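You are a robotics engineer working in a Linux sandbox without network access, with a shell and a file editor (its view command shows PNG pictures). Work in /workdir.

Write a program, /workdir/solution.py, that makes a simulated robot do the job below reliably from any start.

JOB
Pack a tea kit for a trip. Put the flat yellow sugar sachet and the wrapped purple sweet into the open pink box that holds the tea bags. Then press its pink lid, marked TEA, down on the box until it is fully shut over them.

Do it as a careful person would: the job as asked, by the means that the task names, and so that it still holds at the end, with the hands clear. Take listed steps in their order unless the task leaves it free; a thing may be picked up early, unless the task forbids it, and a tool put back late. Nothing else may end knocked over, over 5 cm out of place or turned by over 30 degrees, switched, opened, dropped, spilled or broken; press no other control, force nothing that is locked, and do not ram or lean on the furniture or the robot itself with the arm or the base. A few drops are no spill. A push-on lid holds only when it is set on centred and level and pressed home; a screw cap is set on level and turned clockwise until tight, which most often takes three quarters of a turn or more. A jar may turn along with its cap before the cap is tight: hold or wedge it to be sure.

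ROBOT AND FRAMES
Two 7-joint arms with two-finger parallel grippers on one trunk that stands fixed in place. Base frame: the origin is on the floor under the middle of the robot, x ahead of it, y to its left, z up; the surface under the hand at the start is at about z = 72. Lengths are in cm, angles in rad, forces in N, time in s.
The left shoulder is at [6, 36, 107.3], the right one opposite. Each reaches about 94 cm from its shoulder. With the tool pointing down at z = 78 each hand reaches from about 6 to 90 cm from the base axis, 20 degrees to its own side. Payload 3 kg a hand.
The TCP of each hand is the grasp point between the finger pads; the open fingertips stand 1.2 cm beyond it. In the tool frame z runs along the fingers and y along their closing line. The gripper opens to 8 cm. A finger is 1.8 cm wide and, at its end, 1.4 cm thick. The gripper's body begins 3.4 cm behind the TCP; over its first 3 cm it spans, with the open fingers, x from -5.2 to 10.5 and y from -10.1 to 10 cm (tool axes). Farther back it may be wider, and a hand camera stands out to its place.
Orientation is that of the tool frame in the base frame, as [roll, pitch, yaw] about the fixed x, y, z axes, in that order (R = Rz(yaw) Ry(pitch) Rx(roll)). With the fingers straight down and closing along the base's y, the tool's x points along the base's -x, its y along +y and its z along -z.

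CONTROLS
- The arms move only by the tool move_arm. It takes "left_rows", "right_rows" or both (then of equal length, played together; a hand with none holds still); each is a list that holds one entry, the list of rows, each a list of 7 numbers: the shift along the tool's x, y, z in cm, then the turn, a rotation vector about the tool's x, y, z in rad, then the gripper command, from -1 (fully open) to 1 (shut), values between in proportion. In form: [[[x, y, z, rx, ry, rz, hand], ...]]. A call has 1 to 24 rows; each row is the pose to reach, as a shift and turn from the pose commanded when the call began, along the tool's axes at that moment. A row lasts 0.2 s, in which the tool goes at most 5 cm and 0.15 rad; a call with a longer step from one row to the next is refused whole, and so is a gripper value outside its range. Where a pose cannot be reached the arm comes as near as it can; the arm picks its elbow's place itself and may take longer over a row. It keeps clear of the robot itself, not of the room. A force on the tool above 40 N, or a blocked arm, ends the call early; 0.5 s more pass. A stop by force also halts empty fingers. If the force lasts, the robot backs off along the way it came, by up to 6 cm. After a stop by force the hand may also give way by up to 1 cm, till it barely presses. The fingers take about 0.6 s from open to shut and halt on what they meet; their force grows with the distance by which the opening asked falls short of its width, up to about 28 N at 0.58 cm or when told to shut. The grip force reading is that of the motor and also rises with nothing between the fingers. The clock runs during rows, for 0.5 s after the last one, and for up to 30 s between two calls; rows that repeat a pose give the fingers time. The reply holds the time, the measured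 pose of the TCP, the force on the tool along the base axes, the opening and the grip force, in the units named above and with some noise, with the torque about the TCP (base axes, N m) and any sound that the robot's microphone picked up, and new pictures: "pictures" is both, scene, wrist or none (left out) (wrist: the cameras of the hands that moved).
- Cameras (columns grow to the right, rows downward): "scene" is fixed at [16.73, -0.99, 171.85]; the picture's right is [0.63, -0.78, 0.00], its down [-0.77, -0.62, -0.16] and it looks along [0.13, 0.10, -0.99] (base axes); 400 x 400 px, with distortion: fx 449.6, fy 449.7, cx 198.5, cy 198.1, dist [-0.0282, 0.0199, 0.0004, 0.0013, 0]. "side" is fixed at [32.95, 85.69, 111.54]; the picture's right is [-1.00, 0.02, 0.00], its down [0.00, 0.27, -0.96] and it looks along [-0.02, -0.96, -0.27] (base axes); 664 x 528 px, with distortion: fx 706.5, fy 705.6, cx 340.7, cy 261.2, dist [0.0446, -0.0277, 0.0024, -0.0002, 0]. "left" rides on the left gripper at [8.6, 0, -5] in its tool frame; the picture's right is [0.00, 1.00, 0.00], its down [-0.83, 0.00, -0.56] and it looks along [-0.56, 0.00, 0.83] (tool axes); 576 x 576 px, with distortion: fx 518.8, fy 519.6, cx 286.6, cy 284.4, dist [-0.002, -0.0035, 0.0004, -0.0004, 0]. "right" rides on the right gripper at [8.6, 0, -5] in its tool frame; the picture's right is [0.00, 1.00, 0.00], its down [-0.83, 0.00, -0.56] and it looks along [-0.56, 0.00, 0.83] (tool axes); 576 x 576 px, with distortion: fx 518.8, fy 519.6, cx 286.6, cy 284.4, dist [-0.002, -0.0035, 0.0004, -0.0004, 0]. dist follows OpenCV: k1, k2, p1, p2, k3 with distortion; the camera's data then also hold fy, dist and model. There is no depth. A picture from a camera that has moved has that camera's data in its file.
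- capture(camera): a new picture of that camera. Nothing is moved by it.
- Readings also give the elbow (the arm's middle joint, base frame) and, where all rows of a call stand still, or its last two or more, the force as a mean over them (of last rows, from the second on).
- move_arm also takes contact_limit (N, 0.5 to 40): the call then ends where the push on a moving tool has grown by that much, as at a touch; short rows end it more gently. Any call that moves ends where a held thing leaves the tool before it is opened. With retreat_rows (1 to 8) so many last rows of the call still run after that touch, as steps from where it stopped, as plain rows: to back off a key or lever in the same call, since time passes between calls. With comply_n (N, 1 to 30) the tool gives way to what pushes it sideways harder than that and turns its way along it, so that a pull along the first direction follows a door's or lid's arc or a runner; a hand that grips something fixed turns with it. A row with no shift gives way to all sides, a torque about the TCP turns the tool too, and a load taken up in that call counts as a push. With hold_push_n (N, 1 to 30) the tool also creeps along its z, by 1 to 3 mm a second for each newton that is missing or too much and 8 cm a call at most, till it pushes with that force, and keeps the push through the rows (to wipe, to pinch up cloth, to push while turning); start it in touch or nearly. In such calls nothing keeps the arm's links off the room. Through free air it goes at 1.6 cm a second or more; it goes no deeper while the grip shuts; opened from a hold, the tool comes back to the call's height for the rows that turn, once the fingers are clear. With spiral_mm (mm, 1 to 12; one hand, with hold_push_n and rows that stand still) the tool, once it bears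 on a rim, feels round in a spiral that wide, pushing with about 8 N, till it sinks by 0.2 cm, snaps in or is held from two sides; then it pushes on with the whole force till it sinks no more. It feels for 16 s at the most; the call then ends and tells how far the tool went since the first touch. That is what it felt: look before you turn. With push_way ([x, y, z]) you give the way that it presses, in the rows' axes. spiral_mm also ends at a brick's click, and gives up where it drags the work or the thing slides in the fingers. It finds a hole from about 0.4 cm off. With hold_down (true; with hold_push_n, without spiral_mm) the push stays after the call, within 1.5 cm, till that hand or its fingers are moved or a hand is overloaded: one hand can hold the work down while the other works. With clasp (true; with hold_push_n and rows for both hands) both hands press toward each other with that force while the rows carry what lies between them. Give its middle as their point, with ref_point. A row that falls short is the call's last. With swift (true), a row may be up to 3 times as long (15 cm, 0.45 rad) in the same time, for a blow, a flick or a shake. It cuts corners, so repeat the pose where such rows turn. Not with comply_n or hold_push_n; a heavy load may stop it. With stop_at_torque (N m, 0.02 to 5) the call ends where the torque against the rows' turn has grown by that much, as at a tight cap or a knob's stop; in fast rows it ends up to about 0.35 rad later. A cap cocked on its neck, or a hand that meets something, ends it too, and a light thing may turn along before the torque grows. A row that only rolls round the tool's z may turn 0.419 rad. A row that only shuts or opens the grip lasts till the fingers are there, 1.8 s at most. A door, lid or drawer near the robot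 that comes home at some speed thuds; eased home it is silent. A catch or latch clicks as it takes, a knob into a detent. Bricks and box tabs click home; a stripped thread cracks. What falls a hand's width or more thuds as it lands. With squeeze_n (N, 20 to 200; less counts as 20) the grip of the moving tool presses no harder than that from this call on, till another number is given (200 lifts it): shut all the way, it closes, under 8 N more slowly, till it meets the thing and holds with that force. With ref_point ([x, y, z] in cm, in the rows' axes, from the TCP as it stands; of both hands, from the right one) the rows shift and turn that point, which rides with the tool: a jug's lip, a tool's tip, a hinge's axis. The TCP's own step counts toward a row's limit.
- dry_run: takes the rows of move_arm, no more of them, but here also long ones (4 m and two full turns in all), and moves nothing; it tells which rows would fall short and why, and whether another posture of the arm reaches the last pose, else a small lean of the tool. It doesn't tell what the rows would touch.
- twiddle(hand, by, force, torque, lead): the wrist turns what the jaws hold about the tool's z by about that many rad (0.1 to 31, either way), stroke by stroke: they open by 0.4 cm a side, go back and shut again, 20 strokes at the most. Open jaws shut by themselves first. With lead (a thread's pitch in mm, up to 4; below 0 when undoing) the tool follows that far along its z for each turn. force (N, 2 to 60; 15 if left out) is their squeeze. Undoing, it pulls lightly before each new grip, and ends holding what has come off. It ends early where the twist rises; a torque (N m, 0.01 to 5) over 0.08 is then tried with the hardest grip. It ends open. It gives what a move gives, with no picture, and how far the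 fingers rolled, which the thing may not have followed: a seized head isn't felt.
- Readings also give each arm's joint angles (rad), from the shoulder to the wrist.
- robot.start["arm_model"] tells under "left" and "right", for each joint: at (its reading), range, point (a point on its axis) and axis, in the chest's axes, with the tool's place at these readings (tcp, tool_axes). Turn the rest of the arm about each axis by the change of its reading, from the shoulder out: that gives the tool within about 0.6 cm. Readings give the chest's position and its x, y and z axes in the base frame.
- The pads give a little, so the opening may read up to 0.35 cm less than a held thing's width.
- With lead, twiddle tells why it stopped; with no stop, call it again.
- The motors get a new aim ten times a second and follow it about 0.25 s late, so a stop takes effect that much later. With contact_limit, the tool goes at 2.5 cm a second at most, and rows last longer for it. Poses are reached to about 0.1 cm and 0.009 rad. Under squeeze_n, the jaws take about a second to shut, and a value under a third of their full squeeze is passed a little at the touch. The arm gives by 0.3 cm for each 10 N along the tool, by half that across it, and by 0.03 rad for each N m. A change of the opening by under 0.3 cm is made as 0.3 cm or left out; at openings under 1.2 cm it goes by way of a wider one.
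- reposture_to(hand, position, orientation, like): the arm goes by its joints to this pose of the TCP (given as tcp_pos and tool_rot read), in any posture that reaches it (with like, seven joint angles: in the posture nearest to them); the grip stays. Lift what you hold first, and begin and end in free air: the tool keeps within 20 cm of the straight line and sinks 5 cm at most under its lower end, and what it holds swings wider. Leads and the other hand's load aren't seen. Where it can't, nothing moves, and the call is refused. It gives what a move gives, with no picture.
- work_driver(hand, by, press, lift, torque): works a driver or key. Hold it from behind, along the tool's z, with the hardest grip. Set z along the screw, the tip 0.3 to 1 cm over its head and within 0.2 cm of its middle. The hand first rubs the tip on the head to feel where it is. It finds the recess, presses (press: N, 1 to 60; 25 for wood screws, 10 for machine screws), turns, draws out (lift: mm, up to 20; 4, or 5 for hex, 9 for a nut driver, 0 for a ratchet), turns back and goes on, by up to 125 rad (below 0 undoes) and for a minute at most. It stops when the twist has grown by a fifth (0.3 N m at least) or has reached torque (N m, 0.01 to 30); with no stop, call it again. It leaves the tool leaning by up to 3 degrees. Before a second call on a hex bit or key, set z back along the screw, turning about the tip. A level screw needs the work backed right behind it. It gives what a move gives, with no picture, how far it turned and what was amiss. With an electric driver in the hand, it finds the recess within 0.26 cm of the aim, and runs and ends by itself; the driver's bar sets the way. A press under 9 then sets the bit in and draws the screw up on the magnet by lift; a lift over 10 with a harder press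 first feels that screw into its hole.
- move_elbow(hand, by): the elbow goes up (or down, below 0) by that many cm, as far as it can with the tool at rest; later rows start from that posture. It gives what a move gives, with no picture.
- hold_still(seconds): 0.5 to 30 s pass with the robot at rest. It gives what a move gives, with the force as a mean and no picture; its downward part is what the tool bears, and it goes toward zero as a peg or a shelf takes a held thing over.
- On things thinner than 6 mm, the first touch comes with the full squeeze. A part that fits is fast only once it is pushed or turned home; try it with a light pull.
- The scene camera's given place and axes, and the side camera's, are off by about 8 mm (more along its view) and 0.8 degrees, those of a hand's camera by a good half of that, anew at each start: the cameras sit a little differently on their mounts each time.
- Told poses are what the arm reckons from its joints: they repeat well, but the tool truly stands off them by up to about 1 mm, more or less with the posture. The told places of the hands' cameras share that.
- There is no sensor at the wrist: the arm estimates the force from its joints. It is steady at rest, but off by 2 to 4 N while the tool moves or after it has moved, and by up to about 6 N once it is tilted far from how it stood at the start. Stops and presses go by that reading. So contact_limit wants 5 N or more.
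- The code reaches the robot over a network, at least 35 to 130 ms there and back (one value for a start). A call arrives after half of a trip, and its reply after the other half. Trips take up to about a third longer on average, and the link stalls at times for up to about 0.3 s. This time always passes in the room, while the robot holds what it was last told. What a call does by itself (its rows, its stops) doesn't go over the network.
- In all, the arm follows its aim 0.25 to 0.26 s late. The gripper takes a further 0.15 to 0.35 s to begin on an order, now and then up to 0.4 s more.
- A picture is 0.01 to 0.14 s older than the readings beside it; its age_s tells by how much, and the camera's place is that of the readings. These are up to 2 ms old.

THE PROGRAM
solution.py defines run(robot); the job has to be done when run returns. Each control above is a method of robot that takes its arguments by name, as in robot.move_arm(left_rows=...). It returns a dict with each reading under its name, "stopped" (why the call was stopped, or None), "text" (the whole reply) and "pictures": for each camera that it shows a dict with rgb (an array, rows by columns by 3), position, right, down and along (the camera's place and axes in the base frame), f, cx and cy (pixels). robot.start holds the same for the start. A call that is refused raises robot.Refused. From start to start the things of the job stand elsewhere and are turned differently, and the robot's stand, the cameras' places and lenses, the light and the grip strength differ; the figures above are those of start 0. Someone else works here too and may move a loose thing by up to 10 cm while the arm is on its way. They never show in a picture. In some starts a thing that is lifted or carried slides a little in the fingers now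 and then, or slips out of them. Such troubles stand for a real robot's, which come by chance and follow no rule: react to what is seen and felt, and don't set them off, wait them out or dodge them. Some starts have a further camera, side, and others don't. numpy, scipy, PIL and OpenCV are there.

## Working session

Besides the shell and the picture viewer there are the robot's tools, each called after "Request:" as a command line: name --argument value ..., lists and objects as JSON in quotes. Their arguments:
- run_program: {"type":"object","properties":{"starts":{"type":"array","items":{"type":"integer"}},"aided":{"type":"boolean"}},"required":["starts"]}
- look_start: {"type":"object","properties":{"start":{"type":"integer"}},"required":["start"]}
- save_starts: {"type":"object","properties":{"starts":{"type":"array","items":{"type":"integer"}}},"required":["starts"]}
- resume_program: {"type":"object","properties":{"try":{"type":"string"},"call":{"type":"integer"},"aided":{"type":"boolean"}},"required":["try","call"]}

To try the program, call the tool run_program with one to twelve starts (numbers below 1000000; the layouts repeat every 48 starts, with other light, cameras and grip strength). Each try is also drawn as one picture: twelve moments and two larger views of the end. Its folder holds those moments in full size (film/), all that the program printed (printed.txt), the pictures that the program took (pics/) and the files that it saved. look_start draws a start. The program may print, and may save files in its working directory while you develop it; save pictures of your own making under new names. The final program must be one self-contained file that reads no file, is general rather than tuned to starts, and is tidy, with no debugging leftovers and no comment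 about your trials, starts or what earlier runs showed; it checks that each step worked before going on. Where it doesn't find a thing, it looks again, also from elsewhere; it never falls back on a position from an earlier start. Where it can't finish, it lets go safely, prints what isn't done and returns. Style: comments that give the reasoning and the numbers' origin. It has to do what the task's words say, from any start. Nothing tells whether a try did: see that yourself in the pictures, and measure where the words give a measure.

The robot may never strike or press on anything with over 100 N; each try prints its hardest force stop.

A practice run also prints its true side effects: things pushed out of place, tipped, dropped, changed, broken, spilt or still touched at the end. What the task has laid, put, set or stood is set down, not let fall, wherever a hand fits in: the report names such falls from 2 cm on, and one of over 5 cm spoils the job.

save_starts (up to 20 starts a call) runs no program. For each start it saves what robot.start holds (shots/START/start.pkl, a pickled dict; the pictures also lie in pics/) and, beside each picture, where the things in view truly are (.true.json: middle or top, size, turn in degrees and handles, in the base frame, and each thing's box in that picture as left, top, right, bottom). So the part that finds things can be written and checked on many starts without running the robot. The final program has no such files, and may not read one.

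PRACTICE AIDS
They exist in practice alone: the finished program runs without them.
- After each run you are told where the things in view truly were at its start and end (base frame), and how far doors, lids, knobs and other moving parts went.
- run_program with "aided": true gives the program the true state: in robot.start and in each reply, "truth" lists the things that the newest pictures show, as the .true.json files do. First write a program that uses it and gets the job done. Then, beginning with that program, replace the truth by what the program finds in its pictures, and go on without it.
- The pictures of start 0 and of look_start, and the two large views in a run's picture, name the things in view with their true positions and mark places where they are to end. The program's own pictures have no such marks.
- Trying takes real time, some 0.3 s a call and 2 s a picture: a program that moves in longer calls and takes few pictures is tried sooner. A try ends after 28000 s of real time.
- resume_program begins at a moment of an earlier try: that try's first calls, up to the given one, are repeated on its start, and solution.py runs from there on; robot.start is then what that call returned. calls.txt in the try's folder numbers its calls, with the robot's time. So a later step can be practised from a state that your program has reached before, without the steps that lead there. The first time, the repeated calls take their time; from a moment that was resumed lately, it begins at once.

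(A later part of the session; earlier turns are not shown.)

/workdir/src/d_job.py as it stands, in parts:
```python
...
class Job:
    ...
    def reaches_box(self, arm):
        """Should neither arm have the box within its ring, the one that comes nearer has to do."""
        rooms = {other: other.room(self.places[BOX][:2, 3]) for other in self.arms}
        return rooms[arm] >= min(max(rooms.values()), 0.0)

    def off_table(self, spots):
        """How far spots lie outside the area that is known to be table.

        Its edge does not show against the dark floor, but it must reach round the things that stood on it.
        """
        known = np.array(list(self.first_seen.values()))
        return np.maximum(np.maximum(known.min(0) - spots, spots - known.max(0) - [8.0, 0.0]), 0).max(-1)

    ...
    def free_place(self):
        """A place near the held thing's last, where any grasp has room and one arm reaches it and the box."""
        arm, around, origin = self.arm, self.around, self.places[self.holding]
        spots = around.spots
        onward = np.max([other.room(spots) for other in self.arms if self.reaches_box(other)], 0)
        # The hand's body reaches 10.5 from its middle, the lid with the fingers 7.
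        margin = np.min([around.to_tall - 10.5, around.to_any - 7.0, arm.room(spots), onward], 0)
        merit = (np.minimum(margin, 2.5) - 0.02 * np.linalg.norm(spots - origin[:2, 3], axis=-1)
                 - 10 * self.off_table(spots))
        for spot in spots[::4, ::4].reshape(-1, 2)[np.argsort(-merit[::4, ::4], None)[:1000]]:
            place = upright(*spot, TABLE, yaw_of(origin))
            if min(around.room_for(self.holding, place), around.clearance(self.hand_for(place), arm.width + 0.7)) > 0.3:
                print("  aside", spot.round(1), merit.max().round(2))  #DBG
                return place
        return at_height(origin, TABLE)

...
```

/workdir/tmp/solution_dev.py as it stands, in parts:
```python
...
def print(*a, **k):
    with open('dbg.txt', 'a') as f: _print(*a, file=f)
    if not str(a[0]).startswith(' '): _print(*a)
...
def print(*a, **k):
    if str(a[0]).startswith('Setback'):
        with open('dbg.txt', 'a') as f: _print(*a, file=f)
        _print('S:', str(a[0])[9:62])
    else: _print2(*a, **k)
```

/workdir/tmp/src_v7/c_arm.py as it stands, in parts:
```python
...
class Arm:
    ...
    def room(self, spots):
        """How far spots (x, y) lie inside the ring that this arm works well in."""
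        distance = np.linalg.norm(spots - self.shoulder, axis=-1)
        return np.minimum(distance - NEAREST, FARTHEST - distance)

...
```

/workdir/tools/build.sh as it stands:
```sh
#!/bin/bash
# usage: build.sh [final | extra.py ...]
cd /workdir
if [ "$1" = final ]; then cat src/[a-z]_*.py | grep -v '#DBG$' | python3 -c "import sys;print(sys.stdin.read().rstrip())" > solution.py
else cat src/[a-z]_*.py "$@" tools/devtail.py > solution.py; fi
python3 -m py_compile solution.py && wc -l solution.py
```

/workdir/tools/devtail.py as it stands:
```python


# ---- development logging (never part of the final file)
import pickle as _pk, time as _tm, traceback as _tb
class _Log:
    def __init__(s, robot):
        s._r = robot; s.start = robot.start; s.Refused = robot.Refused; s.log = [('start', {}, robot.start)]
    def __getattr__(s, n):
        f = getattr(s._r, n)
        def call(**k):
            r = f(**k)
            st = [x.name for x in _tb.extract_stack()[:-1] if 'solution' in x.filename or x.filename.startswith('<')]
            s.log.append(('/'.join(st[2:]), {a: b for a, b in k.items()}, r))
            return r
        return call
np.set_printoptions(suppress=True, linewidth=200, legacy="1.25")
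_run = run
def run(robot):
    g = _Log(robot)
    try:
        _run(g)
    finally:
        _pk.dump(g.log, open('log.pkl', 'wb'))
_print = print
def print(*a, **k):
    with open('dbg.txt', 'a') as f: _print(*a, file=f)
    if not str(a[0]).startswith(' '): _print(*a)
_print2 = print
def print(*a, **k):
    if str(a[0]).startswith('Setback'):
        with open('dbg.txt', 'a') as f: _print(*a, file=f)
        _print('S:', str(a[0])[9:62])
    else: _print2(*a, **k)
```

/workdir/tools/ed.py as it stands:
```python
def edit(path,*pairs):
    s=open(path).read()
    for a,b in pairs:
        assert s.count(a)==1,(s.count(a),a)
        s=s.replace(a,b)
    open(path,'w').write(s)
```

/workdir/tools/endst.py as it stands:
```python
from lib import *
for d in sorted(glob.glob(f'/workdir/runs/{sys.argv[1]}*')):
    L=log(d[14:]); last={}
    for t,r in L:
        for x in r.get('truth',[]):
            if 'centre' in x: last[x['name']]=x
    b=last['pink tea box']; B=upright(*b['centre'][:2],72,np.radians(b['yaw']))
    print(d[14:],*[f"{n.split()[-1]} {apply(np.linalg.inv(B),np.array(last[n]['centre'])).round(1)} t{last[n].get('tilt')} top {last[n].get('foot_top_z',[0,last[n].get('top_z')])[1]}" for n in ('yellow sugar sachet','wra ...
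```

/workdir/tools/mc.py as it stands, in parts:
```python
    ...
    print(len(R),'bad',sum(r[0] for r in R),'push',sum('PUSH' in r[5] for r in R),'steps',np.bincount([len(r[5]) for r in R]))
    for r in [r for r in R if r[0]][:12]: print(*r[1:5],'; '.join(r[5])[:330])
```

```bash
cd /workdir; python3 - <<'E'
import sys
sys.path.insert(0,'tools'); from ed import edit
edit('src/d_job.py',
('''        onward = np.max([other.room(spots) for other in self.arms if self.reaches_box(other)], 0)
        # The hand's body reaches 10.5 from its middle, the lid with the fingers 7.
        margin = np.min([around.to_tall - 10.5, around.to_any - 7.0, arm.room(spots), onward], 0)
        merit = (np.minimum(margin, 2.5) - 0.02 * np.linalg.norm(spots - origin[:2, 3], axis=-1)
                 - 10 * self.off_table(spots))
''','''        onward = np.max([other.room(spots) for other in self.arms if self.reaches_box(other)], 0)
        reach = np.minimum(arm.room(spots), onward)
        # The hand's body reaches 10.5 from its middle, the lid with the fingers 7.
        margin = np.min([around.to_tall - 10.5, around.to_any - 7.0, reach], 0)
        merit = (np.minimum(margin, 2.5) - 0.02 * np.linalg.norm(spots - origin[:2, 3], axis=-1)
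                 - 10 * (self.off_table(spots) + np.maximum(0.7 - reach, 0.0)))
'''))
E
cd tools; sed -i 's/Pool(8)/Pool(2)/; s/for r in \[r for r in R if r\[0\]\]\[:12\]/for r in [r for r in R if (r[0] and "HIT" not in r[5]) or len(r[5])>6][:10]/' mc.py; time python3 mc.py 0 1500
```

```text
1500 bad 21 push 5 steps [   0    0    0 1319   18  154    3    6]
101 [40. -5.] [26.7 32.5] [35.7 -2.7] sachet r r15 m0.3 g0.9 s2.0 t0.0; aside 7; sachet r r21 m0.4 g6.3 s0.0 t0.0; sweet r r14 m0.4 g11.4 s0.0 t0.0; lid l r2 m0.2 g0.2 s0.0 t0.0; aside 9; lid r r7 m0.4 g2.4 s0.0 t0.0
295 [ 40. -20.] [27.5 19.7] [ 30.2 -19.3] sachet r r7 m0.4 g4.7 s0.0 t0.0; sweet l r17 m0.4 g11.4 s0.0 t0.0; aside 4; sweet r r3 m0.4 g11.4 s0.0 t0.0; lid r r13 m0.1 g0.2 s2.8 t0.0; aside 8; lid r r20 m0.4 g2.4 s0.0 t0.0
406 [ 50. -20.] [37.8 20.4] [63.6 -0.6] sachet r r16 m0.4 g11.4 s0.0 t0.0; sweet r r9 m0.1 g0.4 s0.0 t1.1; aside 8; sweet r r17 m0.4 g3.7 s0.0 t0.0; lid r r7 m-0.1 g0.1 s2.8 t0.0; aside 8; lid r r13 m0.4 g2.4 s0.0 t0.0
1060 [35. -5.] [23.  33.5] [ 26.  -14.6] sachet r r11 m0.4 g10.3 s0.0 t0.0; sweet l r23 m0.4 g11.4 s0.0 t0.0; aside 5; sweet r r3 m0.4 g11.4 s0.0 t0.0; lid r r2 m-0.1 g0.1 s-2.8 t0.0; aside 10; lid r r10 m0.4 g2.4 s0.0 t0.0
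1077 [50. -5.] [37.3 10.6] [63.2 15.3] sachet l r17 m0.4 g10.9 s0.0 t0.0; sweet l r16 m-0.6 g-0.2 s0.0 t1.6; PUSH; sweet l r13 m-0.2 g0.2 s0.0 t1.4; aside 9; sweet l r17 m0.4 g2.5 s0.0 t0.0; lid l r12 m0.2 g0.2 s0.0 t0.0
1377 [ 45. -15.] [43.3 -5.7] [ 46.8 -19.5] sachet l r13 m-0.7 g-0.5 s-3.5 t0.0; PUSH; sachet l r13 m0.2 g0.9 s3.5 t0.0; aside 6; sachet l r10 m0.4 g3.7 s0.0 t0.0; sweet l r8 m0.4 g4.8 s0.0 t0.0; lid l r9 m0.2 g0.2 s0.0 t0.0
real	5m40.960s
user	11m4.882s
sys	0m7.326s
```

```bash
cd /workdir; tools/build.sh /dev/null
```

```text
1304 solution.py
```

Request:
run_program --starts '[80,81,82,84,85,87,88,89,134,97,248,179]' --aided true

```text
start 80: the program ran to its end; ended at 258 s after 144 calls; force stops 0; side effects: none; picture: runs/046_start80/film.png
truly, at the start (base frame, cm): yellow sugar sachet middle [35.0, -5.0, 72.3]; pink tea box top [34.1, 22.7, 72.3], turned 159.0 degrees; wrapped sweet middle [36.3, -13.5, 72.5], turned 48.0 degrees; pink tea box middle [34.1, 22.7, 74.3], turned 159.0 degrees; pink sugar box lid middle [56.5, 0.0, 76.5], turned 28.0 degrees; gold-banded cup middle [49.2, 32.8, 75.5], turned 165.0 degrees; pink tea box lid middle [34.0, 34.0, 72.5], turned -90.0 degrees; lid middle [65.0, -26.0, 93.0], turned -90.0 degrees; kettle base contact middle [76.5, -3.0, 74.6], slid to -0.0 (shut 0.0, open 0.4); pink sugar box middle [56.5, 0.0, 74.3], turned 28.0 degrees; black kettle base middle [76.5, -3.0, 73.2], turned -90.0 degrees; black napkin holder middle [67.5, 16.5, 75.7], turned -140.0 degrees; tea bag middle [34.1, 22.7, 74.4]; gold-banded cup middle [51.6, 22.6, 75.5], turned 175.0 degrees; water bottle middle [65.0, -26.0, 82.6], turned -90.0 degrees; small paper scrap middle [65.4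, 47.7, 72.1], its own corners [[64.9, 48.8, 72.1], [64.9, 46.6, 72.1], [65.9, 46.6, 72.1], [65.9, 48.8, 72.0]], 100% lying open
truly, at the end (base frame, cm): yellow sugar sachet middle [34.1, 22.5, 75.1]; pink tea box top [34.1, 22.5, 72.3], turned 158.0 degrees; wrapped sweet middle [35.7, 20.7, 75.2], turned 33.0 degrees; pink tea box middle [34.1, 22.5, 74.3], turned 158.0 degrees; teaspoon middle [55.0, -41.0, 72.7], turned 3.0 degrees; gold-banded cup middle [49.2, 32.8, 75.5], turned 165.0 degrees; small paper scrap middle [65.4, 47.7, 72.1], its own corners [[64.9, 48.8, 72.1], [64.9, 46.6, 72.1], [65.9, 46.6, 72.1], [65.9, 48.8, 72.0]], 100% lying open; teaspoon middle [54.0, -36.0, 72.7], turned -1.0 degrees; lid middle [65.0, -26.0, 93.0], turned -90.0 degrees
truly, parts that move: kettle base contact slides from 0 (shut) to 4 (open) mm: -0 at the start, -0 to -0 on the way, -0 at the end
Done: the sachet and the sweet are in the tea box and its lid is shut.

start 81: the program ran to its end; ended at 250 s after 142 calls; force stops 0; side effects: none; picture: runs/046_start81/film.png
truly, at the start (base frame, cm): yellow sugar sachet middle [40.0, -10.0, 72.3]; pink tea box top [45.0, 3.5, 72.3], turned 175.0 degrees; wrapped sweet middle [23.6, -13.1, 72.5], turned -82.0 degrees; pink tea box middle [45.0, 3.5, 74.3], turned 175.0 degrees; lid middle [70.0, -31.0, 93.0], turned -90.0 degrees; water bottle middle [70.0, -31.0, 82.6], turned -90.0 degrees; sponge middle [57.0, -28.0, 73.6]; pink sugar box lid middle [61.5, -5.0, 76.5], turned 28.0 degrees; pink sugar box middle [61.5, -5.0, 74.3], turned 28.0 degrees; gold-banded cup middle [54.2, 27.9, 75.5], turned 165.0 degrees; gold-banded cup middle [56.6, 17.6, 75.5], turned 175.0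 degrees; teaspoon middle [59.0, -41.0, 72.7], turned -1.0 degrees; pink tea box lid middle [39.0, 29.0, 72.5], turned -90.0 degrees; teaspoon middle [60.0, -46.0, 72.7], turned 3.0 degrees; tea bag middle [45.0, 3.5, 74.4]; tea bag middle [45.0, 3.5, 73.6]
truly, at the end (base frame, cm): yellow sugar sachet middle [44.9, 3.7, 75.0]; pink tea box top [44.9, 3.8, 72.3], turned 175.0 degrees; wrapped sweet middle [46.6, 2.5, 75.3], turned -132.0 degrees; pink tea box middle [44.9, 3.8, 74.3], turned 175.0 degrees; teaspoon middle [60.0, -46.0, 72.7], turned 3.0 degrees; teaspoon middle [59.0, -41.0, 72.7], turned -1.0 degrees; gold-banded cup middle [54.2, 27.9, 75.5], turned 165.0 degrees
truly, parts that move: kettle base contact slides from 0 (shut) to 4 (open) mm: -0 at the start, -0 to -0 on the way, -0 at the end
Done: the sachet and the sweet are in the tea box and its lid is shut.

start 82: the program ran to its end; ended at 262 s after 150 calls; force stops 0; side effects: none; picture: runs/046_start82/film.png
truly, at the start (base frame, cm): yellow sugar sachet middle [45.0, -15.0, 72.3]; pink tea box top [39.0, 11.2, 72.3], turned 162.0 degrees; wrapped sweet middle [28.9, -11.0, 72.5], turned -83.0 degrees; pink tea box middle [39.0, 11.2, 74.3], turned 162.0 degrees; pink sugar box lid middle [66.5, -10.0, 76.5], turned 28.0 degrees; pink sugar box middle [66.5, -10.0, 74.3], turned 28.0 degrees; gold-banded cup middle [59.2, 22.9, 75.5], turned 165.0 degrees; pink tea box lid middle [44.0, 24.0, 72.5], turned -90.0 degrees; sponge middle [62.0, -33.0, 73.6]; water bottle middle [75.0, -36.0, 82.6], turned -90.0 degrees; gold-banded cup middle [61.6, 12.6, 75.5], turned 175.0 degrees; small paper scrap middle [75.4, 37.7, 72.1], its own corners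 [[74.9, 38.8, 72.1], [74.9, 36.6, 72.1], [75.9, 36.6, 72.1], [75.9, 38.8, 72.0]], 100% lying open; black napkin holder middle [77.5, 6.5, 75.7], turned -140.0 degrees; kettle base contact middle [86.5, -13.0, 74.6], slid to -0.0 (shut 0.0, open 0.4); tea bag middle [39.0, 11.2, 74.4]; black kettle base middle [86.5, -13.0, 73.2], turned -90.0 degrees
truly, at the end (base frame, cm): yellow sugar sachet middle [39.0, 11.3, 75.2]; pink tea box top [39.0, 11.2, 72.3], turned 162.0 degrees; wrapped sweet middle [40.5, 9.5, 75.2], turned -130.0 degrees; pink tea box middle [39.0, 11.2, 74.3], turned 162.0 degrees; teaspoon middle [65.0, -51.0, 72.7], turned 3.0 degrees; sponge middle [62.0, -33.0, 73.6]
truly, parts that move: kettle base contact slides from 0 (shut) to 4 (open) mm: -0 at the start, -0 to -0 on the way, -0 at the end
Done: the sachet and the sweet are in the tea box and its lid is shut.

start 84: the program ran to its end; ended at 245 s after 146 calls; force stops 0; side effects: none; picture: runs/046_start84/film.png
truly, at the start (base frame, cm): yellow sugar sachet middle [40.0, -15.0, 72.3]; pink tea box top [46.8, 0.3, 72.3], turned 170.0 degrees; wrapped sweet middle [43.0, 9.1, 72.5], turned -76.0 degrees; pink tea box middle [46.8, 0.3, 74.3], turned 170.0 degrees; pink sugar box lid middle [61.5, -10.0, 76.5], turned 28.0 degrees; pink sugar box middle [61.5, -10.0, 74.3], turned 28.0 degrees; gold-banded cup middle [54.2, 22.8, 75.5], turned 165.0 degrees; tea bag middle [46.8, 0.3, 74.4]; pink tea box lid middle [39.0, 24.0, 72.5], turned -90.0 degrees; tea bag middle [46.8, 0.3, 73.6]; sponge middle [57.0, -33.0, 73.6]; water bottle middle [70.0, -36.0, 82.6], turned -90.0 degrees; gold-banded cup middle [56.6, 12.6, 75.5], turned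 175.0 degrees; kettle base contact middle [81.5, -13.0, 74.6], slid to -0.0 (shut 0.0, open 0.4); small paper scrap middle [70.4, 37.7, 72.1], its own corners [[69.9, 38.8, 72.1], [69.9, 36.6, 72.1], [70.9, 36.6, 72.1], [70.9, 38.8, 72.0]], 100% lying open; black napkin holder middle [72.5, 6.5, 75.7], turned -140.0 degrees
truly, at the end (base frame, cm): yellow sugar sachet middle [46.8, 0.0, 75.1]; pink tea box top [46.8, 0.1, 72.3], turned 170.0 degrees; wrapped sweet middle [48.3, -1.4, 75.3], turned -121.0 degrees; pink tea box middle [46.8, 0.1, 74.3], turned 170.0 degrees; teaspoon middle [60.0, -51.0, 72.7], turned 3.0 degrees; teaspoon middle [59.0, -46.0, 72.7], turned -1.0 degrees; sponge middle [57.0, -33.0, 73.6]
truly, parts that move: kettle base contact slides from 0 (shut) to 4 (open) mm: -0 at the start, -0 to -0 on the way, -0 at the end
Done: the sachet and the sweet are in the tea box and its lid is shut.

start 85: the program ran to its end; ended at 238 s after 146 calls; force stops 0; side effects: none; picture: runs/046_start85/film.png
truly, at the start (base frame, cm): yellow sugar sachet middle [40.0, -5.0, 72.3]; pink tea box top [28.0, 0.1, 72.3], turned 176.0 degrees; wrapped sweet middle [49.5, -4.7, 72.5], turned -72.0 degrees; pink tea box middle [28.0, 0.1, 74.3], turned 176.0 degrees; lid middle [70.0, -26.0, 93.0], turned -90.0 degrees; water bottle middle [70.0, -26.0, 82.6], turned -90.0 degrees; gold-banded cup middle [54.2, 32.8, 75.5], turned 165.0 degrees; sponge middle [57.0, -23.0, 73.6]; gold-banded cup middle [56.6, 22.6, 75.5], turned 175.0 degrees; pink tea box lid middle [39.0, 34.0, 72.5], turned -90.0 degrees; pink sugar box lid middle [61.5, 0.0, 76.5], turned 28.0 degrees; pink sugar box middle [61.5, 0.0,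 74.3], turned 28.0 degrees; teaspoon middle [59.0, -36.0, 72.7], turned -1.0 degrees; kettle base contact middle [81.5, -3.0, 74.6], slid to -0.0 (shut 0.0, open 0.4); black napkin holder middle [72.5, 16.5, 75.7], turned -140.0 degrees; black kettle base cord middle [82.4, -24.6, 72.9]
truly, at the end (base frame, cm): yellow sugar sachet middle [27.9, 0.0, 75.0]; pink tea box top [28.0, 0.0, 72.3], turned 176.0 degrees; wrapped sweet middle [26.2, 1.2, 75.3], turned -130.0 degrees; pink tea box middle [28.0, 0.0, 74.3], turned 176.0 degrees; gold-banded cup middle [54.2, 32.8, 75.5], turned 165.0 degrees
truly, parts that move: kettle base contact slides from 0 (shut) to 4 (open) mm: -0 at the start, -0 to -0 on the way, -0 at the end
Done: the sachet and the sweet are in the tea box and its lid is shut.

start 87: the program ran to its end; ended at 240 s after 142 calls; force stops 0; side effects: none; picture: runs/046_start87/film.png
truly, at the start (base frame, cm): yellow sugar sachet middle [45.0, -15.0, 72.3]; pink tea box top [36.8, 8.8, 72.3], turned 3.0 degrees; wrapped sweet middle [47.1, -3.2, 72.5], turned 87.0 degrees; pink tea box middle [36.8, 8.8, 74.3], turned 3.0 degrees; pink sugar box lid middle [66.5, -10.0, 76.5], turned 28.0 degrees; pink sugar box middle [66.5, -10.0, 74.3], turned 28.0 degrees; water bottle middle [75.0, -36.0, 82.6], turned -90.0 degrees; sponge middle [62.0, -33.0, 73.6]; gold-banded cup middle [59.2, 22.8, 75.5], turned 165.0 degrees; kettle base contact middle [86.5, -13.0, 74.6], slid to -0.0 (shut 0.0, open 0.4); pink tea box lid middle [44.0, 24.0, 72.5], turned -90.0 degrees; black kettle base middle [86.5, -13.0, 73.2], turned -90.0 degrees; black napkin holder middle [77.5, 6.5, 75.7], turned -140.0 degrees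; gold-banded cup middle [61.6, 12.6, 75.5], turned 175.0 degrees; small paper scrap middle [75.4, 37.7, 72.1], its own corners [[74.9, 38.8, 72.1], [74.9, 36.6, 72.1], [75.9, 36.6, 72.1], [75.9, 38.8, 72.0]], 100% lying open; black kettle base cord middle [87.4, -34.6, 72.9]
truly, at the end (base frame, cm): yellow sugar sachet middle [36.7, 8.8, 75.0]; pink tea box top [36.8, 8.8, 72.3], turned 3.0 degrees; wrapped sweet middle [34.8, 9.7, 75.3], turned 62.0 degrees; pink tea box middle [36.8, 8.8, 74.3], turned 3.0 degrees; teaspoon middle [65.0, -51.0, 72.7], turned 3.0 degrees; teaspoon middle [64.0, -46.0, 72.7], turned -1.0 degrees; sponge middle [62.0, -33.0, 73.6]
truly, parts that move: kettle base contact slides from 0 (shut) to 4 (open) mm: -0 at the start, -0 to -0 on the way, -0 at the end
Done: the sachet and the sweet are in the tea box and its lid is shut.

start 88: the program ran to its end; ended at 254 s after 142 calls; force stops 0; side effects: none; picture: runs/046_start88/film.png
truly, at the start (base frame, cm): yellow sugar sachet middle [40.0, -5.0, 72.3]; pink tea box top [44.0, 13.9, 72.3], turned 165.0 degrees; wrapped sweet middle [32.4, 8.3, 72.5], turned -54.0 degrees; pink tea box middle [44.0, 13.9, 74.3], turned 165.0 degrees; gold-banded cup middle [54.2, 32.8, 75.5], turned 165.0 degrees; pink sugar box lid middle [61.5, 0.0, 76.5], turned 28.0 degrees; pink tea box lid middle [39.0, 34.0, 72.5], turned -90.0 degrees; pink sugar box middle [61.5, 0.0, 74.3], turned 28.0 degrees; gold-banded cup middle [56.6, 22.6, 75.5], turned 175.0 degrees; sponge middle [57.0, -23.0, 73.6]; tea bag middle [44.0, 13.9, 74.4]; tea bag middle [44.0, 13.9, 73.6]; tea bag middle [44.0, 13.9, 72.8]; water bottle middle [70.0, -26.0, 82.6],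 turned -90.0 degrees; small paper scrap middle [70.4, 47.7, 72.1], its own corners [[69.9, 48.8, 72.1], [69.9, 46.6, 72.1], [70.9, 46.6, 72.1], [70.9, 48.8, 72.0]], 100% lying open; black napkin holder middle [72.5, 16.5, 75.7], turned -140.0 degrees
truly, at the end (base frame, cm): yellow sugar sachet middle [44.1, 13.8, 75.2]; pink tea box top [44.0, 13.9, 72.3], turned 165.0 degrees; wrapped sweet middle [45.5, 12.2, 75.3], turned -124.0 degrees; pink tea box middle [44.0, 13.9, 74.3], turned 165.0 degrees; gold-banded cup middle [54.2, 32.8, 75.5], turned 165.0 degrees; small paper scrap middle [70.4, 47.7, 72.1], its own corners [[69.9, 48.8, 72.1], [69.9, 46.6, 72.1], [70.9, 46.6, 72.1], [70.9, 48.8, 72.0]], 100% lying open
truly, parts that move: kettle base contact slides from 0 (shut) to 4 (open) mm: -0 at the start, -0 to -0 on the way, -0 at the end
Done: the sachet and the sweet are in the tea box and its lid is shut.

start 89: the program ran to its end; ended at 244 s after 136 calls; force stops 0; side effects: none; picture: runs/046_start89/film.png
truly, at the start (base frame, cm): yellow sugar sachet middle [45.0, -15.0, 72.3]; pink tea box top [54.4, 1.9, 72.3], turned 78.0 degrees; wrapped sweet middle [39.4, 6.5, 72.5], turned 76.0 degrees; pink tea box middle [54.4, 1.9, 74.3], turned 78.0 degrees; lid middle [75.0, -36.0, 93.0], turned -90.0 degrees; water bottle middle [75.0, -36.0, 82.6], turned -90.0 degrees; sponge middle [62.0, -33.0, 73.6]; pink sugar box lid middle [66.5, -10.0, 76.5], turned 28.0 degrees; gold-banded cup middle [59.2, 22.8, 75.5], turned 165.0 degrees; pink sugar box middle [66.5, -10.0, 74.3], turned 28.0 degrees; gold-banded cup middle [61.6, 12.6, 75.5], turned 175.0 degrees; teaspoon middle [64.0, -46.0, 72.7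], turned -1.0 degrees; pink tea box lid middle [44.0, 24.0, 72.5], turned -90.0 degrees; teaspoon middle [65.0, -51.0, 72.7], turned 3.0 degrees; small paper scrap middle [75.4, 37.7, 72.1], its own corners [[74.9, 38.8, 72.1], [74.9, 36.6, 72.1], [75.9, 36.6, 72.1], [75.9, 38.8, 72.0]], 100% lying open; tea bag middle [54.4, 1.9, 74.4]
truly, at the end (base frame, cm): yellow sugar sachet middle [54.3, 1.9, 75.1]; pink tea box top [54.3, 1.9, 72.3], turned 78.0 degrees; wrapped sweet middle [52.9, 0.6, 75.4], turned 136.0 degrees; pink tea box middle [54.3, 1.9, 74.3], turned 78.0 degrees; teaspoon middle [65.0, -51.0, 72.7], turned 3.0 degrees; teaspoon middle [64.0, -46.0, 72.7], turned -1.0 degrees; lid middle [75.0, -36.0, 93.0], turned -90.0 degrees; sponge middle [62.0, -33.0, 73.6]
truly, parts that move: kettle base contact slides from 0 (shut) to 4 (open) mm: -0 at the start, -0 to -0 on the way, -0 at the end
Done: the sachet and the sweet are in the tea box and its lid is shut.

start 134: the program ran to its end; ended at 335 s after 188 calls; force stops 0; side effects: none; picture: runs/046_start134/film.png
truly, at the start (base frame, cm): yellow sugar sachet middle [40.0, -15.0, 72.3]; pink tea box top [27.2, 14.9, 72.3], turned -137.0 degrees; wrapped sweet middle [29.9, -27.1, 72.5], turned -24.0 degrees; pink tea box middle [27.2, 14.9, 74.3], turned -137.0 degrees; pink sugar box lid middle [61.5, -10.0, 76.5], turned 28.0 degrees; pink sugar box middle [61.5, -10.0, 74.3], turned 28.0 degrees; water bottle middle [70.0, -36.0, 82.6], turned -90.0 degrees; sponge middle [57.0, -33.0, 73.6]; gold-banded cup middle [54.2, 22.9, 75.5], turned 165.0 degrees; kettle base contact middle [81.5, -13.0, 74.6], slid to -0.0 (shut 0.0, open 0.4);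 pink tea box lid middle [39.0, 24.0, 72.5], turned -90.0 degrees; black kettle base middle [81.5, -13.0, 73.2], turned -90.0 degrees; black napkin holder middle [72.5, 6.5, 75.7], turned -140.0 degrees; gold-banded cup middle [56.6, 12.6, 75.5], turned 175.0 degrees; tea bag middle [27.2, 14.9, 74.4]; black kettle base cord middle [82.4, -34.6, 72.9]
truly, at the end (base frame, cm): yellow sugar sachet middle [27.2, 14.8, 75.1]; pink tea box top [27.2, 14.9, 72.3], turned -137.0 degrees; wrapped sweet middle [25.3, 14.6, 75.4], turned 101.0 degrees; pink tea box middle [27.2, 14.9, 74.3], turned -137.0 degrees; teaspoon middle [60.0, -51.0, 72.7], turned 3.0 degrees; teaspoon middle [59.0, -46.0, 72.7], turned -1.0 degrees; sponge middle [57.0, -33.0, 73.6]; clear zip bag middle [68.1, 80.5, 72.9]
truly, parts that move: kettle base contact slides from 0 (shut) to 4 (open) mm: -0 at the start, -0 to -0 on the way, -0 at the end
S: the sweet has to be laid down and taken anew.
Done: the sachet and the sweet are in the tea box and its lid is shut.

start 97: the program ran to its end; ended at 292 s after 158 calls; force stops 0; side effects: none; picture: runs/046_start97/film.png
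truly, at the start (base frame, cm): yellow sugar sachet middle [35.0, -10.0, 72.3]; pink tea box top [33.6, 14.6, 72.3], turned -49.0 degrees; wrapped sweet middle [26.5, -18.7, 72.5], turned 171.0 degrees; pink tea box middle [33.6, 14.6, 74.3], turned -49.0 degrees; pink sugar box lid middle [56.5, -5.0, 76.5], turned 28.0 degrees; pink sugar box middle [56.5, -5.0, 74.3], turned 28.0 degrees; gold-banded cup middle [49.2, 27.9, 75.5], turned 165.0 degrees; small paper scrap middle [65.4, 42.7, 72.1], its own corners [[64.9, 43.8, 72.1], [64.9, 41.6, 72.1], [65.9, 41.6, 72.1], [65.9, 43.8, 72.0]], 100% lying open; lid middle [65.0, -31.0, 93.0], turned -90.0 degrees; gold-banded cup middle [51.6, 17.6, 75.5], turned 175.0 degrees; tea bag middle [33.6, 14.6, 74.4]; sponge middle [52.0, -28.0, 73.6]; tea bag middle [33.6, 14.6, 73.6]; black napkin holder middle [67.5, 11.5, 75.7], turned -140.0 degrees; tea bag middle [33.6, 14.6, 72.8]; water bottle middle [65.0, -31.0, 82.6], turned -90.0 degrees
truly, at the end (base frame, cm): yellow sugar sachet middle [33.6, 14.5, 75.0]; pink tea box top [33.6, 14.6, 72.3], turned -49.0 degrees; wrapped sweet middle [33.9, 12.7, 75.4], turned -170.0 degrees; pink tea box middle [33.6, 14.6, 74.3], turned -49.0 degrees; teaspoon middle [55.0, -46.0, 72.7], turned 3.0 degrees; teaspoon middle [54.0, -41.0, 72.7], turned -1.0 degrees; lid middle [65.0, -31.0, 93.0], turned -90.0 degrees; small paper scrap middle [65.4, 42.7, 72.1], its own corners [[64.9, 43.8, 72.1], [64.9, 41.6, 72.1], [65.9, 41.6, 72.1], [65.9, 43.8, 72.0]], 100% lying open; gold-banded cup middle [49.2, 27.9, 75.5], turned 165.0 degrees; water bottle middle [65.0, -31.0, 82.6], turned -90.0 degrees; sponge middle [52.0, -28.0, 73.6]
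truly, parts that move: kettle base contact slides from 0 (shut) to 4 (open) mm: -0 at the start, -0 to -0 on the way, -0 at the end
Done: the sachet and the sweet are in the tea box and its lid is shut.

start 248: the program ran to its end; ended at 360 s after 193 calls; force stops 0; side effects: none; picture: runs/046_start248/film.png
truly, at the start (base frame, cm): yellow sugar sachet middle [40.0, -20.0, 72.3]; pink tea box top [28.2, 19.8, 72.3], turned 142.0 degrees; wrapped sweet middle [53.3, -18.6, 72.5], turned 99.0 degrees; pink tea box middle [28.2, 19.8, 74.3], turned 142.0 degrees; pink sugar box lid middle [61.5, -15.0, 76.5], turned 28.0 degrees; lid middle [70.0, -41.0, 93.0], turned -90.0 degrees; pink sugar box middle [61.5, -15.0, 74.3], turned 28.0 degrees; kettle base contact middle [81.5, -18.0, 74.6], slid to -0.0 (shut 0.0, open 0.4); black napkin holder middle [72.5, 1.5, 75.7], turned -140.0 degrees; black kettle base middle [81.5, -18.0, 73.2], turned -90.0 degrees; water bottle middle [70.0, -41.0, 82.6], turned -90.0 degrees; gold-banded cup middle [56.6, 7.6, 75.5], turned 175.0 degrees; gold-banded cup middle [54.2, 17.8, 75.5], turned 165.0 degrees; pink tea box lid middle [39.0, 19.0, 72.5], turned -90.0 degrees; tea bag middle [28.2, 19.8, 74.4]; sponge middle [57.0, -38.0, 73.6]
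truly, at the end (base frame, cm): yellow sugar sachet middle [28.2, 19.8, 75.1]; pink tea box top [28.2, 19.9, 72.3], turned 142.0 degrees; wrapped sweet middle [29.2, 17.7, 75.2], turned 25.0 degrees; pink tea box middle [28.2, 19.9, 74.3], turned 142.0 degrees; lid middle [70.0, -41.0, 93.0], turned -90.0 degrees; teaspoon middle [60.0, -56.0, 72.7], turned 3.0 degrees; teaspoon middle [59.0, -51.0, 72.7], turned -1.0 degrees; sponge middle [57.0, -38.0, 73.6]; water bottle middle [70.0, -41.0, 82.6], turned -90.0 degrees; clear zip bag middle [68.1, 75.5, 72.9]; paper napkin middle [67.7, 75.3, 72.5], its own corners [[63.2, 80.7, 72.4], [64.9, 69.0, 72.5], [72.2, 70.0, 72.5], [70.6, 81.7, 72.5]], 100% lying open
truly, parts that move: kettle base contact slides from 0 (shut) to 4 (open) mm: -0 at the start, -0 to -0 on the way, -0 at the end
S: the sweet has to be laid down and taken anew.
S: the lid has to be laid down and taken anew.
Done: the sachet and the sweet are in the tea box and its lid is shut.

start 179: the program ran to its end; ended at 311 s after 180 calls; force stops 0; side effects: none; picture: runs/046_start179/film.png
truly, at the start (base frame, cm): yellow sugar sachet middle [45.0, -10.0, 72.3]; pink tea box top [42.6, 7.9, 72.3], turned -170.0 degrees; wrapped sweet middle [52.5, 18.4, 72.5], turned 153.0 degrees; pink tea box middle [42.6, 7.9, 74.3], turned -170.0 degrees; pink sugar box lid middle [66.5, -5.0, 76.5], turned 28.0 degrees; pink sugar box middle [66.5, -5.0, 74.3], turned 28.0 degrees; pink tea box lid middle [44.0, 29.0, 72.5], turned -90.0 degrees; water bottle middle [75.0, -31.0, 82.6], turned -90.0 degrees; gold-banded cup middle [59.2, 27.8, 75.5], turned 165.0 degrees; sponge middle [62.0, -28.0, 73.6]; tea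 bag middle [42.6, 7.9, 74.4]; gold-banded cup middle [61.6, 17.6, 75.5], turned 175.0 degrees; kettle base contact middle [86.5, -8.0, 74.6], slid to -0.0 (shut 0.0, open 0.4); black kettle base middle [86.5, -8.0, 73.2], turned -90.0 degrees; black napkin holder middle [77.5, 11.5, 75.7], turned -140.0 degrees
truly, at the end (base frame, cm): yellow sugar sachet middle [42.6, 7.9, 75.1]; pink tea box top [42.6, 7.9, 72.3], turned -170.0 degrees; wrapped sweet middle [40.4, 8.6, 75.2], turned 73.0 degrees; pink tea box middle [42.6, 7.9, 74.3], turned -170.0 degrees; teaspoon middle [65.0, -46.0, 72.7], turned 3.0 degrees; teaspoon middle [64.0, -41.0, 72.7], turned -1.0 degrees
truly, parts that move: kettle base contact slides from 0 (shut) to 4 (open) mm: -0 at the start, -0 to -0 on the way, -0 at the end
S: the sweet has to be laid down and taken anew.
Done: the sachet and the sweet are in the tea box and its lid is shut.
```

```bash
cd /workdir/tools; python3 endst.py 046 | cut -c1-170; cd ..; tools/build.sh final; cp solution.py tmp/final_v3.py; awk 'length>120' solution.py | head; grep -n "DBG\|truth\|open(" solution.py | head; python3 -m pyflakes solution.py 2>/dev/null | head; cat tools/lastpics.py
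```

```text
046_start134 | sachet [0.1 0.1 3.1] tNone top 75.6 | sweet [ 1.6 -1.1  3.4] t30 top 76.7 | lid [0.  0.  4.5] t0 top 77.0
046_start179 | sachet [ 0.  -0.   3.1] tNone top 75.7 | sweet [ 2.  -1.1  3.2] t28 top 76.6 | lid [ 0.  -0.   4.5] t0 top 77.0
046_start248 | sachet [-0.1  0.1  3.1] tNone top 75.5 | sweet [-2.1  1.1  3.2] t30 top 76.5 | lid [-0.   0.   4.5] t0 top 77.0
046_start80 | sachet [0.  0.  3.1] tNone top 75.6 | sweet [-2.2  1.1  3.2] t28 top 76.5 | lid [0.  0.  4.5] t0 top 77.0
046_start81 | sachet [-0.   0.1  3. ] tNone top 75.5 | sweet [-1.8  1.1  3.3] t32 top 76.5 | lid [-0.   0.   4.5] t0 top 77.0
046_start82 | sachet [ 0.  -0.1  3.2] tNone top 75.8 | sweet [-2.   1.2  3.2] t26 top 76.5 | lid [0.  0.  4.5] t0 top 77.0
046_start84 | sachet [-0.   0.1  3.1] tNone top 75.6 | sweet [-1.7  1.2  3.3] t29 top 76.8 | lid [0.  0.  4.5] t0 top 77.0
046_start85 | sachet [0.1 0.  3. ] tNone top 75.5 | sweet [ 1.9 -1.1  3.3] t30 top 76.5 | lid [0.  0.  4.5] t0 top 77.0
046_start87 | sachet [-0.1  0.   3. ] tNone top 75.5 | sweet [-2.   1.   3.3] t30 top 76.6 | lid [ 0.  -0.   4.5] t0 top 77.0
046_start88 | sachet [-0.1  0.1  3.2] tNone top 75.7 | sweet [-1.9  1.3  3.3] t29 top 76.7 | lid [0.  0.  4.5] t0 top 77.0
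046_start89 | sachet [-0.   0.   3.1] tNone top 75.6 | sweet [-1.6  1.1  3.4] t30 top 76.7 | lid [-0.   0.   4.5] t0 top 77.0
046_start97 | sachet [ 0.1 -0.1  3. ] tNone top 75.5 | sweet [ 1.6 -1.   3.4] t30 top 76.7 | lid [-0.   0.   4.5] t0 top 77.0
1246 solution.py
import sys,glob,cv2,numpy as np
rows=[]
for run in sorted(glob.glob(f'/workdir/runs/{sys.argv[1]}*')):
    pics=sorted(p for p in glob.glob(run+'/pics/*.png') if 'left' in p or 'right' in p)
    a=cv2.imread(pics[-1]); a=cv2.resize(a,(300,300),interpolation=cv2.INTER_AREA)
    f=cv2.imread(run+'/film.png')[600:1000,120:520]; f=cv2.resize(f,(300,300),interpolation=cv2.INTER_AREA)
    t=np.hstack([a,f]); cv2.putText(t,run.split('/')[-1],(4,16),0,0.55,(0,255,255),1); rows.append(t)
while len(rows)%3: rows.append(rows[0]*0)
cv2.imwrite('/workdir/tmp/a.png',np.vstack([np.hstack(rows[i:i+3]) for i in range(0,len(rows),3)]))
```

```bash
cd /workdir; grep -n -A22 "aside \[ 48.5" runs/045_start8/dbg.txt | cut -c1-140; python3 - <<'E'
import pickle
L=pickle.load(open(f'/workdir/runs/045_start8/log.pkl','rb'))
last=None
for n,(w,k,r) in enumerate(L):
    t=[t for t in r.get('truth',[]) if t['name']=='wrapped sweet']
    if t and r.get('pictures') and t[0]['centre']!=last:
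        last=t[0]['centre']; print(n,w[8:70],last,t[0]['tilt'],r.get('right_tcp_pos'),r.get('right_grip_width'))
    if r.get('stopped') and 'feel' not in w: print(n,w[8:70],r['stopped'][:70])
E
```

```text
40:  aside [ 48.5 -19.4] 1.33
41-  carry 12.0
42-   held sweet 1.93 [-0.35  1.44] 1.062 0.86
43-   tip [ 1.93  0.55 -0.72]
44-  look sweet right [ 48.55 -19.35] (array([ 50.39, -16.28,  72.  ]), -34.0)
45-  look sweet right [ 50.39 -16.28] (array([ 50.39, -16.28,  72.  ]), -33.6)
46-  survey sweet (array([ 50.39, -16.24,  72.  ]), -33.5) 0
47-  options (0.0, 0.37, 0.55) (3.14, 0.36, 0.18) (-0.25, 0.32, 0.55) (-2.89, 0.31, 0.18) (0.25, 0.31, 0.55)
48-  grasp [0. 0.] 0.37
49-  again sweet [-0.004 -0.013 -0.004]
50-  again sweet [ 0.036  0.005 -0.001]
51-  grip 1.51 17.6 [ 50.45 -16.25  73.8 ]
52-   held sweet 1.86 [-0.86  0.96] 1.043 1.0
53-   held sweet 1.86 [-0.86  0.93] 1.057 1.0
54-   tip [ 1.86  0.03 -1.2 ]
55-  carry 0.3
56-   held sweet 1.83 [-0.85  0.84] 1.126 1.0
57-   tip [ 1.86 -0.   -1.17]
58-   box [ 0.021  0.04   0.006 -0.     0.     0.001] 0.95
59-   held sweet 1.89 [-0.79  0.81] 1.186 1.0
60-   tip [ 1.86  0.01 -1.19]
61-   box [ 0.019  0.007  0.014 -0.    -0.    -0.001] 0.8
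62-  down [28.93 18.31 77.24] [-0.2 -2.4  1.3]
0  [53.3, -18.6, 72.5] 0 [55.56, -15.11, 104.18] 8.0
77 insist/pack/fetch/pick/look/look/move/follow [53.3, -18.7, 72.6] 1 [53.39, -18.62, 73.32] 3.86
79 insist/pack/fetch/pick/look/look/move/follow [53.3, -18.7, 74.6] 1 [53.3, -18.62, 75.42] 3.86
83 insist/recover/lay_aside/look/look/move/follow [48.5, -19.3, 78.2] 0 [48.51, -19.18, 78.99] 3.86
90 insist/pack/fetch/pick/survey/views_round/find/look/look/move/ [50.4, -16.3, 72.5] 180 [47.98, -24.31, 94.98] 4.01
107 insist/pack/fetch/pick/look/look/move/follow [50.4, -16.2, 72.6] 180 [50.46, -16.24, 73.81] 1.51
109 insist/pack/fetch/pick/look/look/move/follow [50.4, -16.2, 74.5] 180 [50.43, -16.22, 75.76] 1.51
112 insist/pack/line_up/check_box/look/look/move/follow [29.1, 18.4, 80.6] 179 [29.12, 18.36, 81.88] 1.51
114 insist/pack/line_up/check_box/look/look/move/follow [28.9, 18.3, 78.1] 180 [28.81, 18.31, 79.36] 1.51
117 insist/pack/check_box/look/look/move/follow [28.9, 18.3, 76.0] 179 [28.92, 18.31, 77.25] 1.51
122 insist/pack/is_packed/views_round/find/look/look/move/follow [29.0, 17.7, 75.3] 151 [32.09, 16.67, 94.99] 2.21
176 insist/shut/set_lid_on/line_up/carry_to/travel/move/follow stopped in row 2 (right hand): the held thing left the tool; the comma
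215 insist/shut/set_lid_on/check_box/look/look/move/follow [29.3, 17.6, 75.0] 162 [27.97, 19.87, 77.46] 7.35
221 insist/shut/look/move/follow [29.3, 17.5, 75.0] 162 [28.15, 19.83, 86.94] 8.0
```

```bash
cd /workdir; python3 - <<'E'
import pickle,re
L=pickle.load(open(f'/workdir/runs/045_start8/log.pkl','rb'))
for n in range(82,89):
    w,k,r=L[n]
    print(n,w[8:70],r.get('right_tcp_pos'),r.get('right_grip_width'),r.get('right_ft_force'),(r.get('stopped') or '')[:70], re.findall(r'(?:sound|heard|micro)[^\n]*',r['text'])[:1])
E
```

```text
82 insist/recover/lay_aside/carry_to/travel/follow [48.52, -19.19, 78.95] 3.86 [-0.1, -1.5, 1.4]  []
83 insist/recover/lay_aside/look/look/move/follow [48.51, -19.18, 78.99] 3.86 [0.0, -1.6, 1.8]  []
84 insist/recover/lay_aside/feel/follow [48.53, -19.23, 77.75] 3.3 [-0.1, -1.5, 0.2] stopped in row 5 (right hand): the held thing left the tool; the comma []
85 insist/recover/lay_aside/let_go/grip/follow [48.52, -19.23, 77.77] 4.01 [-0.2, -1.6, 0.2]  []
86 insist/recover/lay_aside/let_go/rise_to/move/follow [48.55, -19.24, 79.8] 4.01 [0.8, -1.6, 1.2]  []
87 insist/recover/rise_to/move/follow [48.52, -19.2, 81.96] 4.01 [1.3, -2.2, 1.1]  []
88 insist/pack/fetch/pick/survey/views_round/find/fly/rise_to/mov [48.53, -19.24, 95.03] 4.01 [-0.6, -2.4, 1.1]  []
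```

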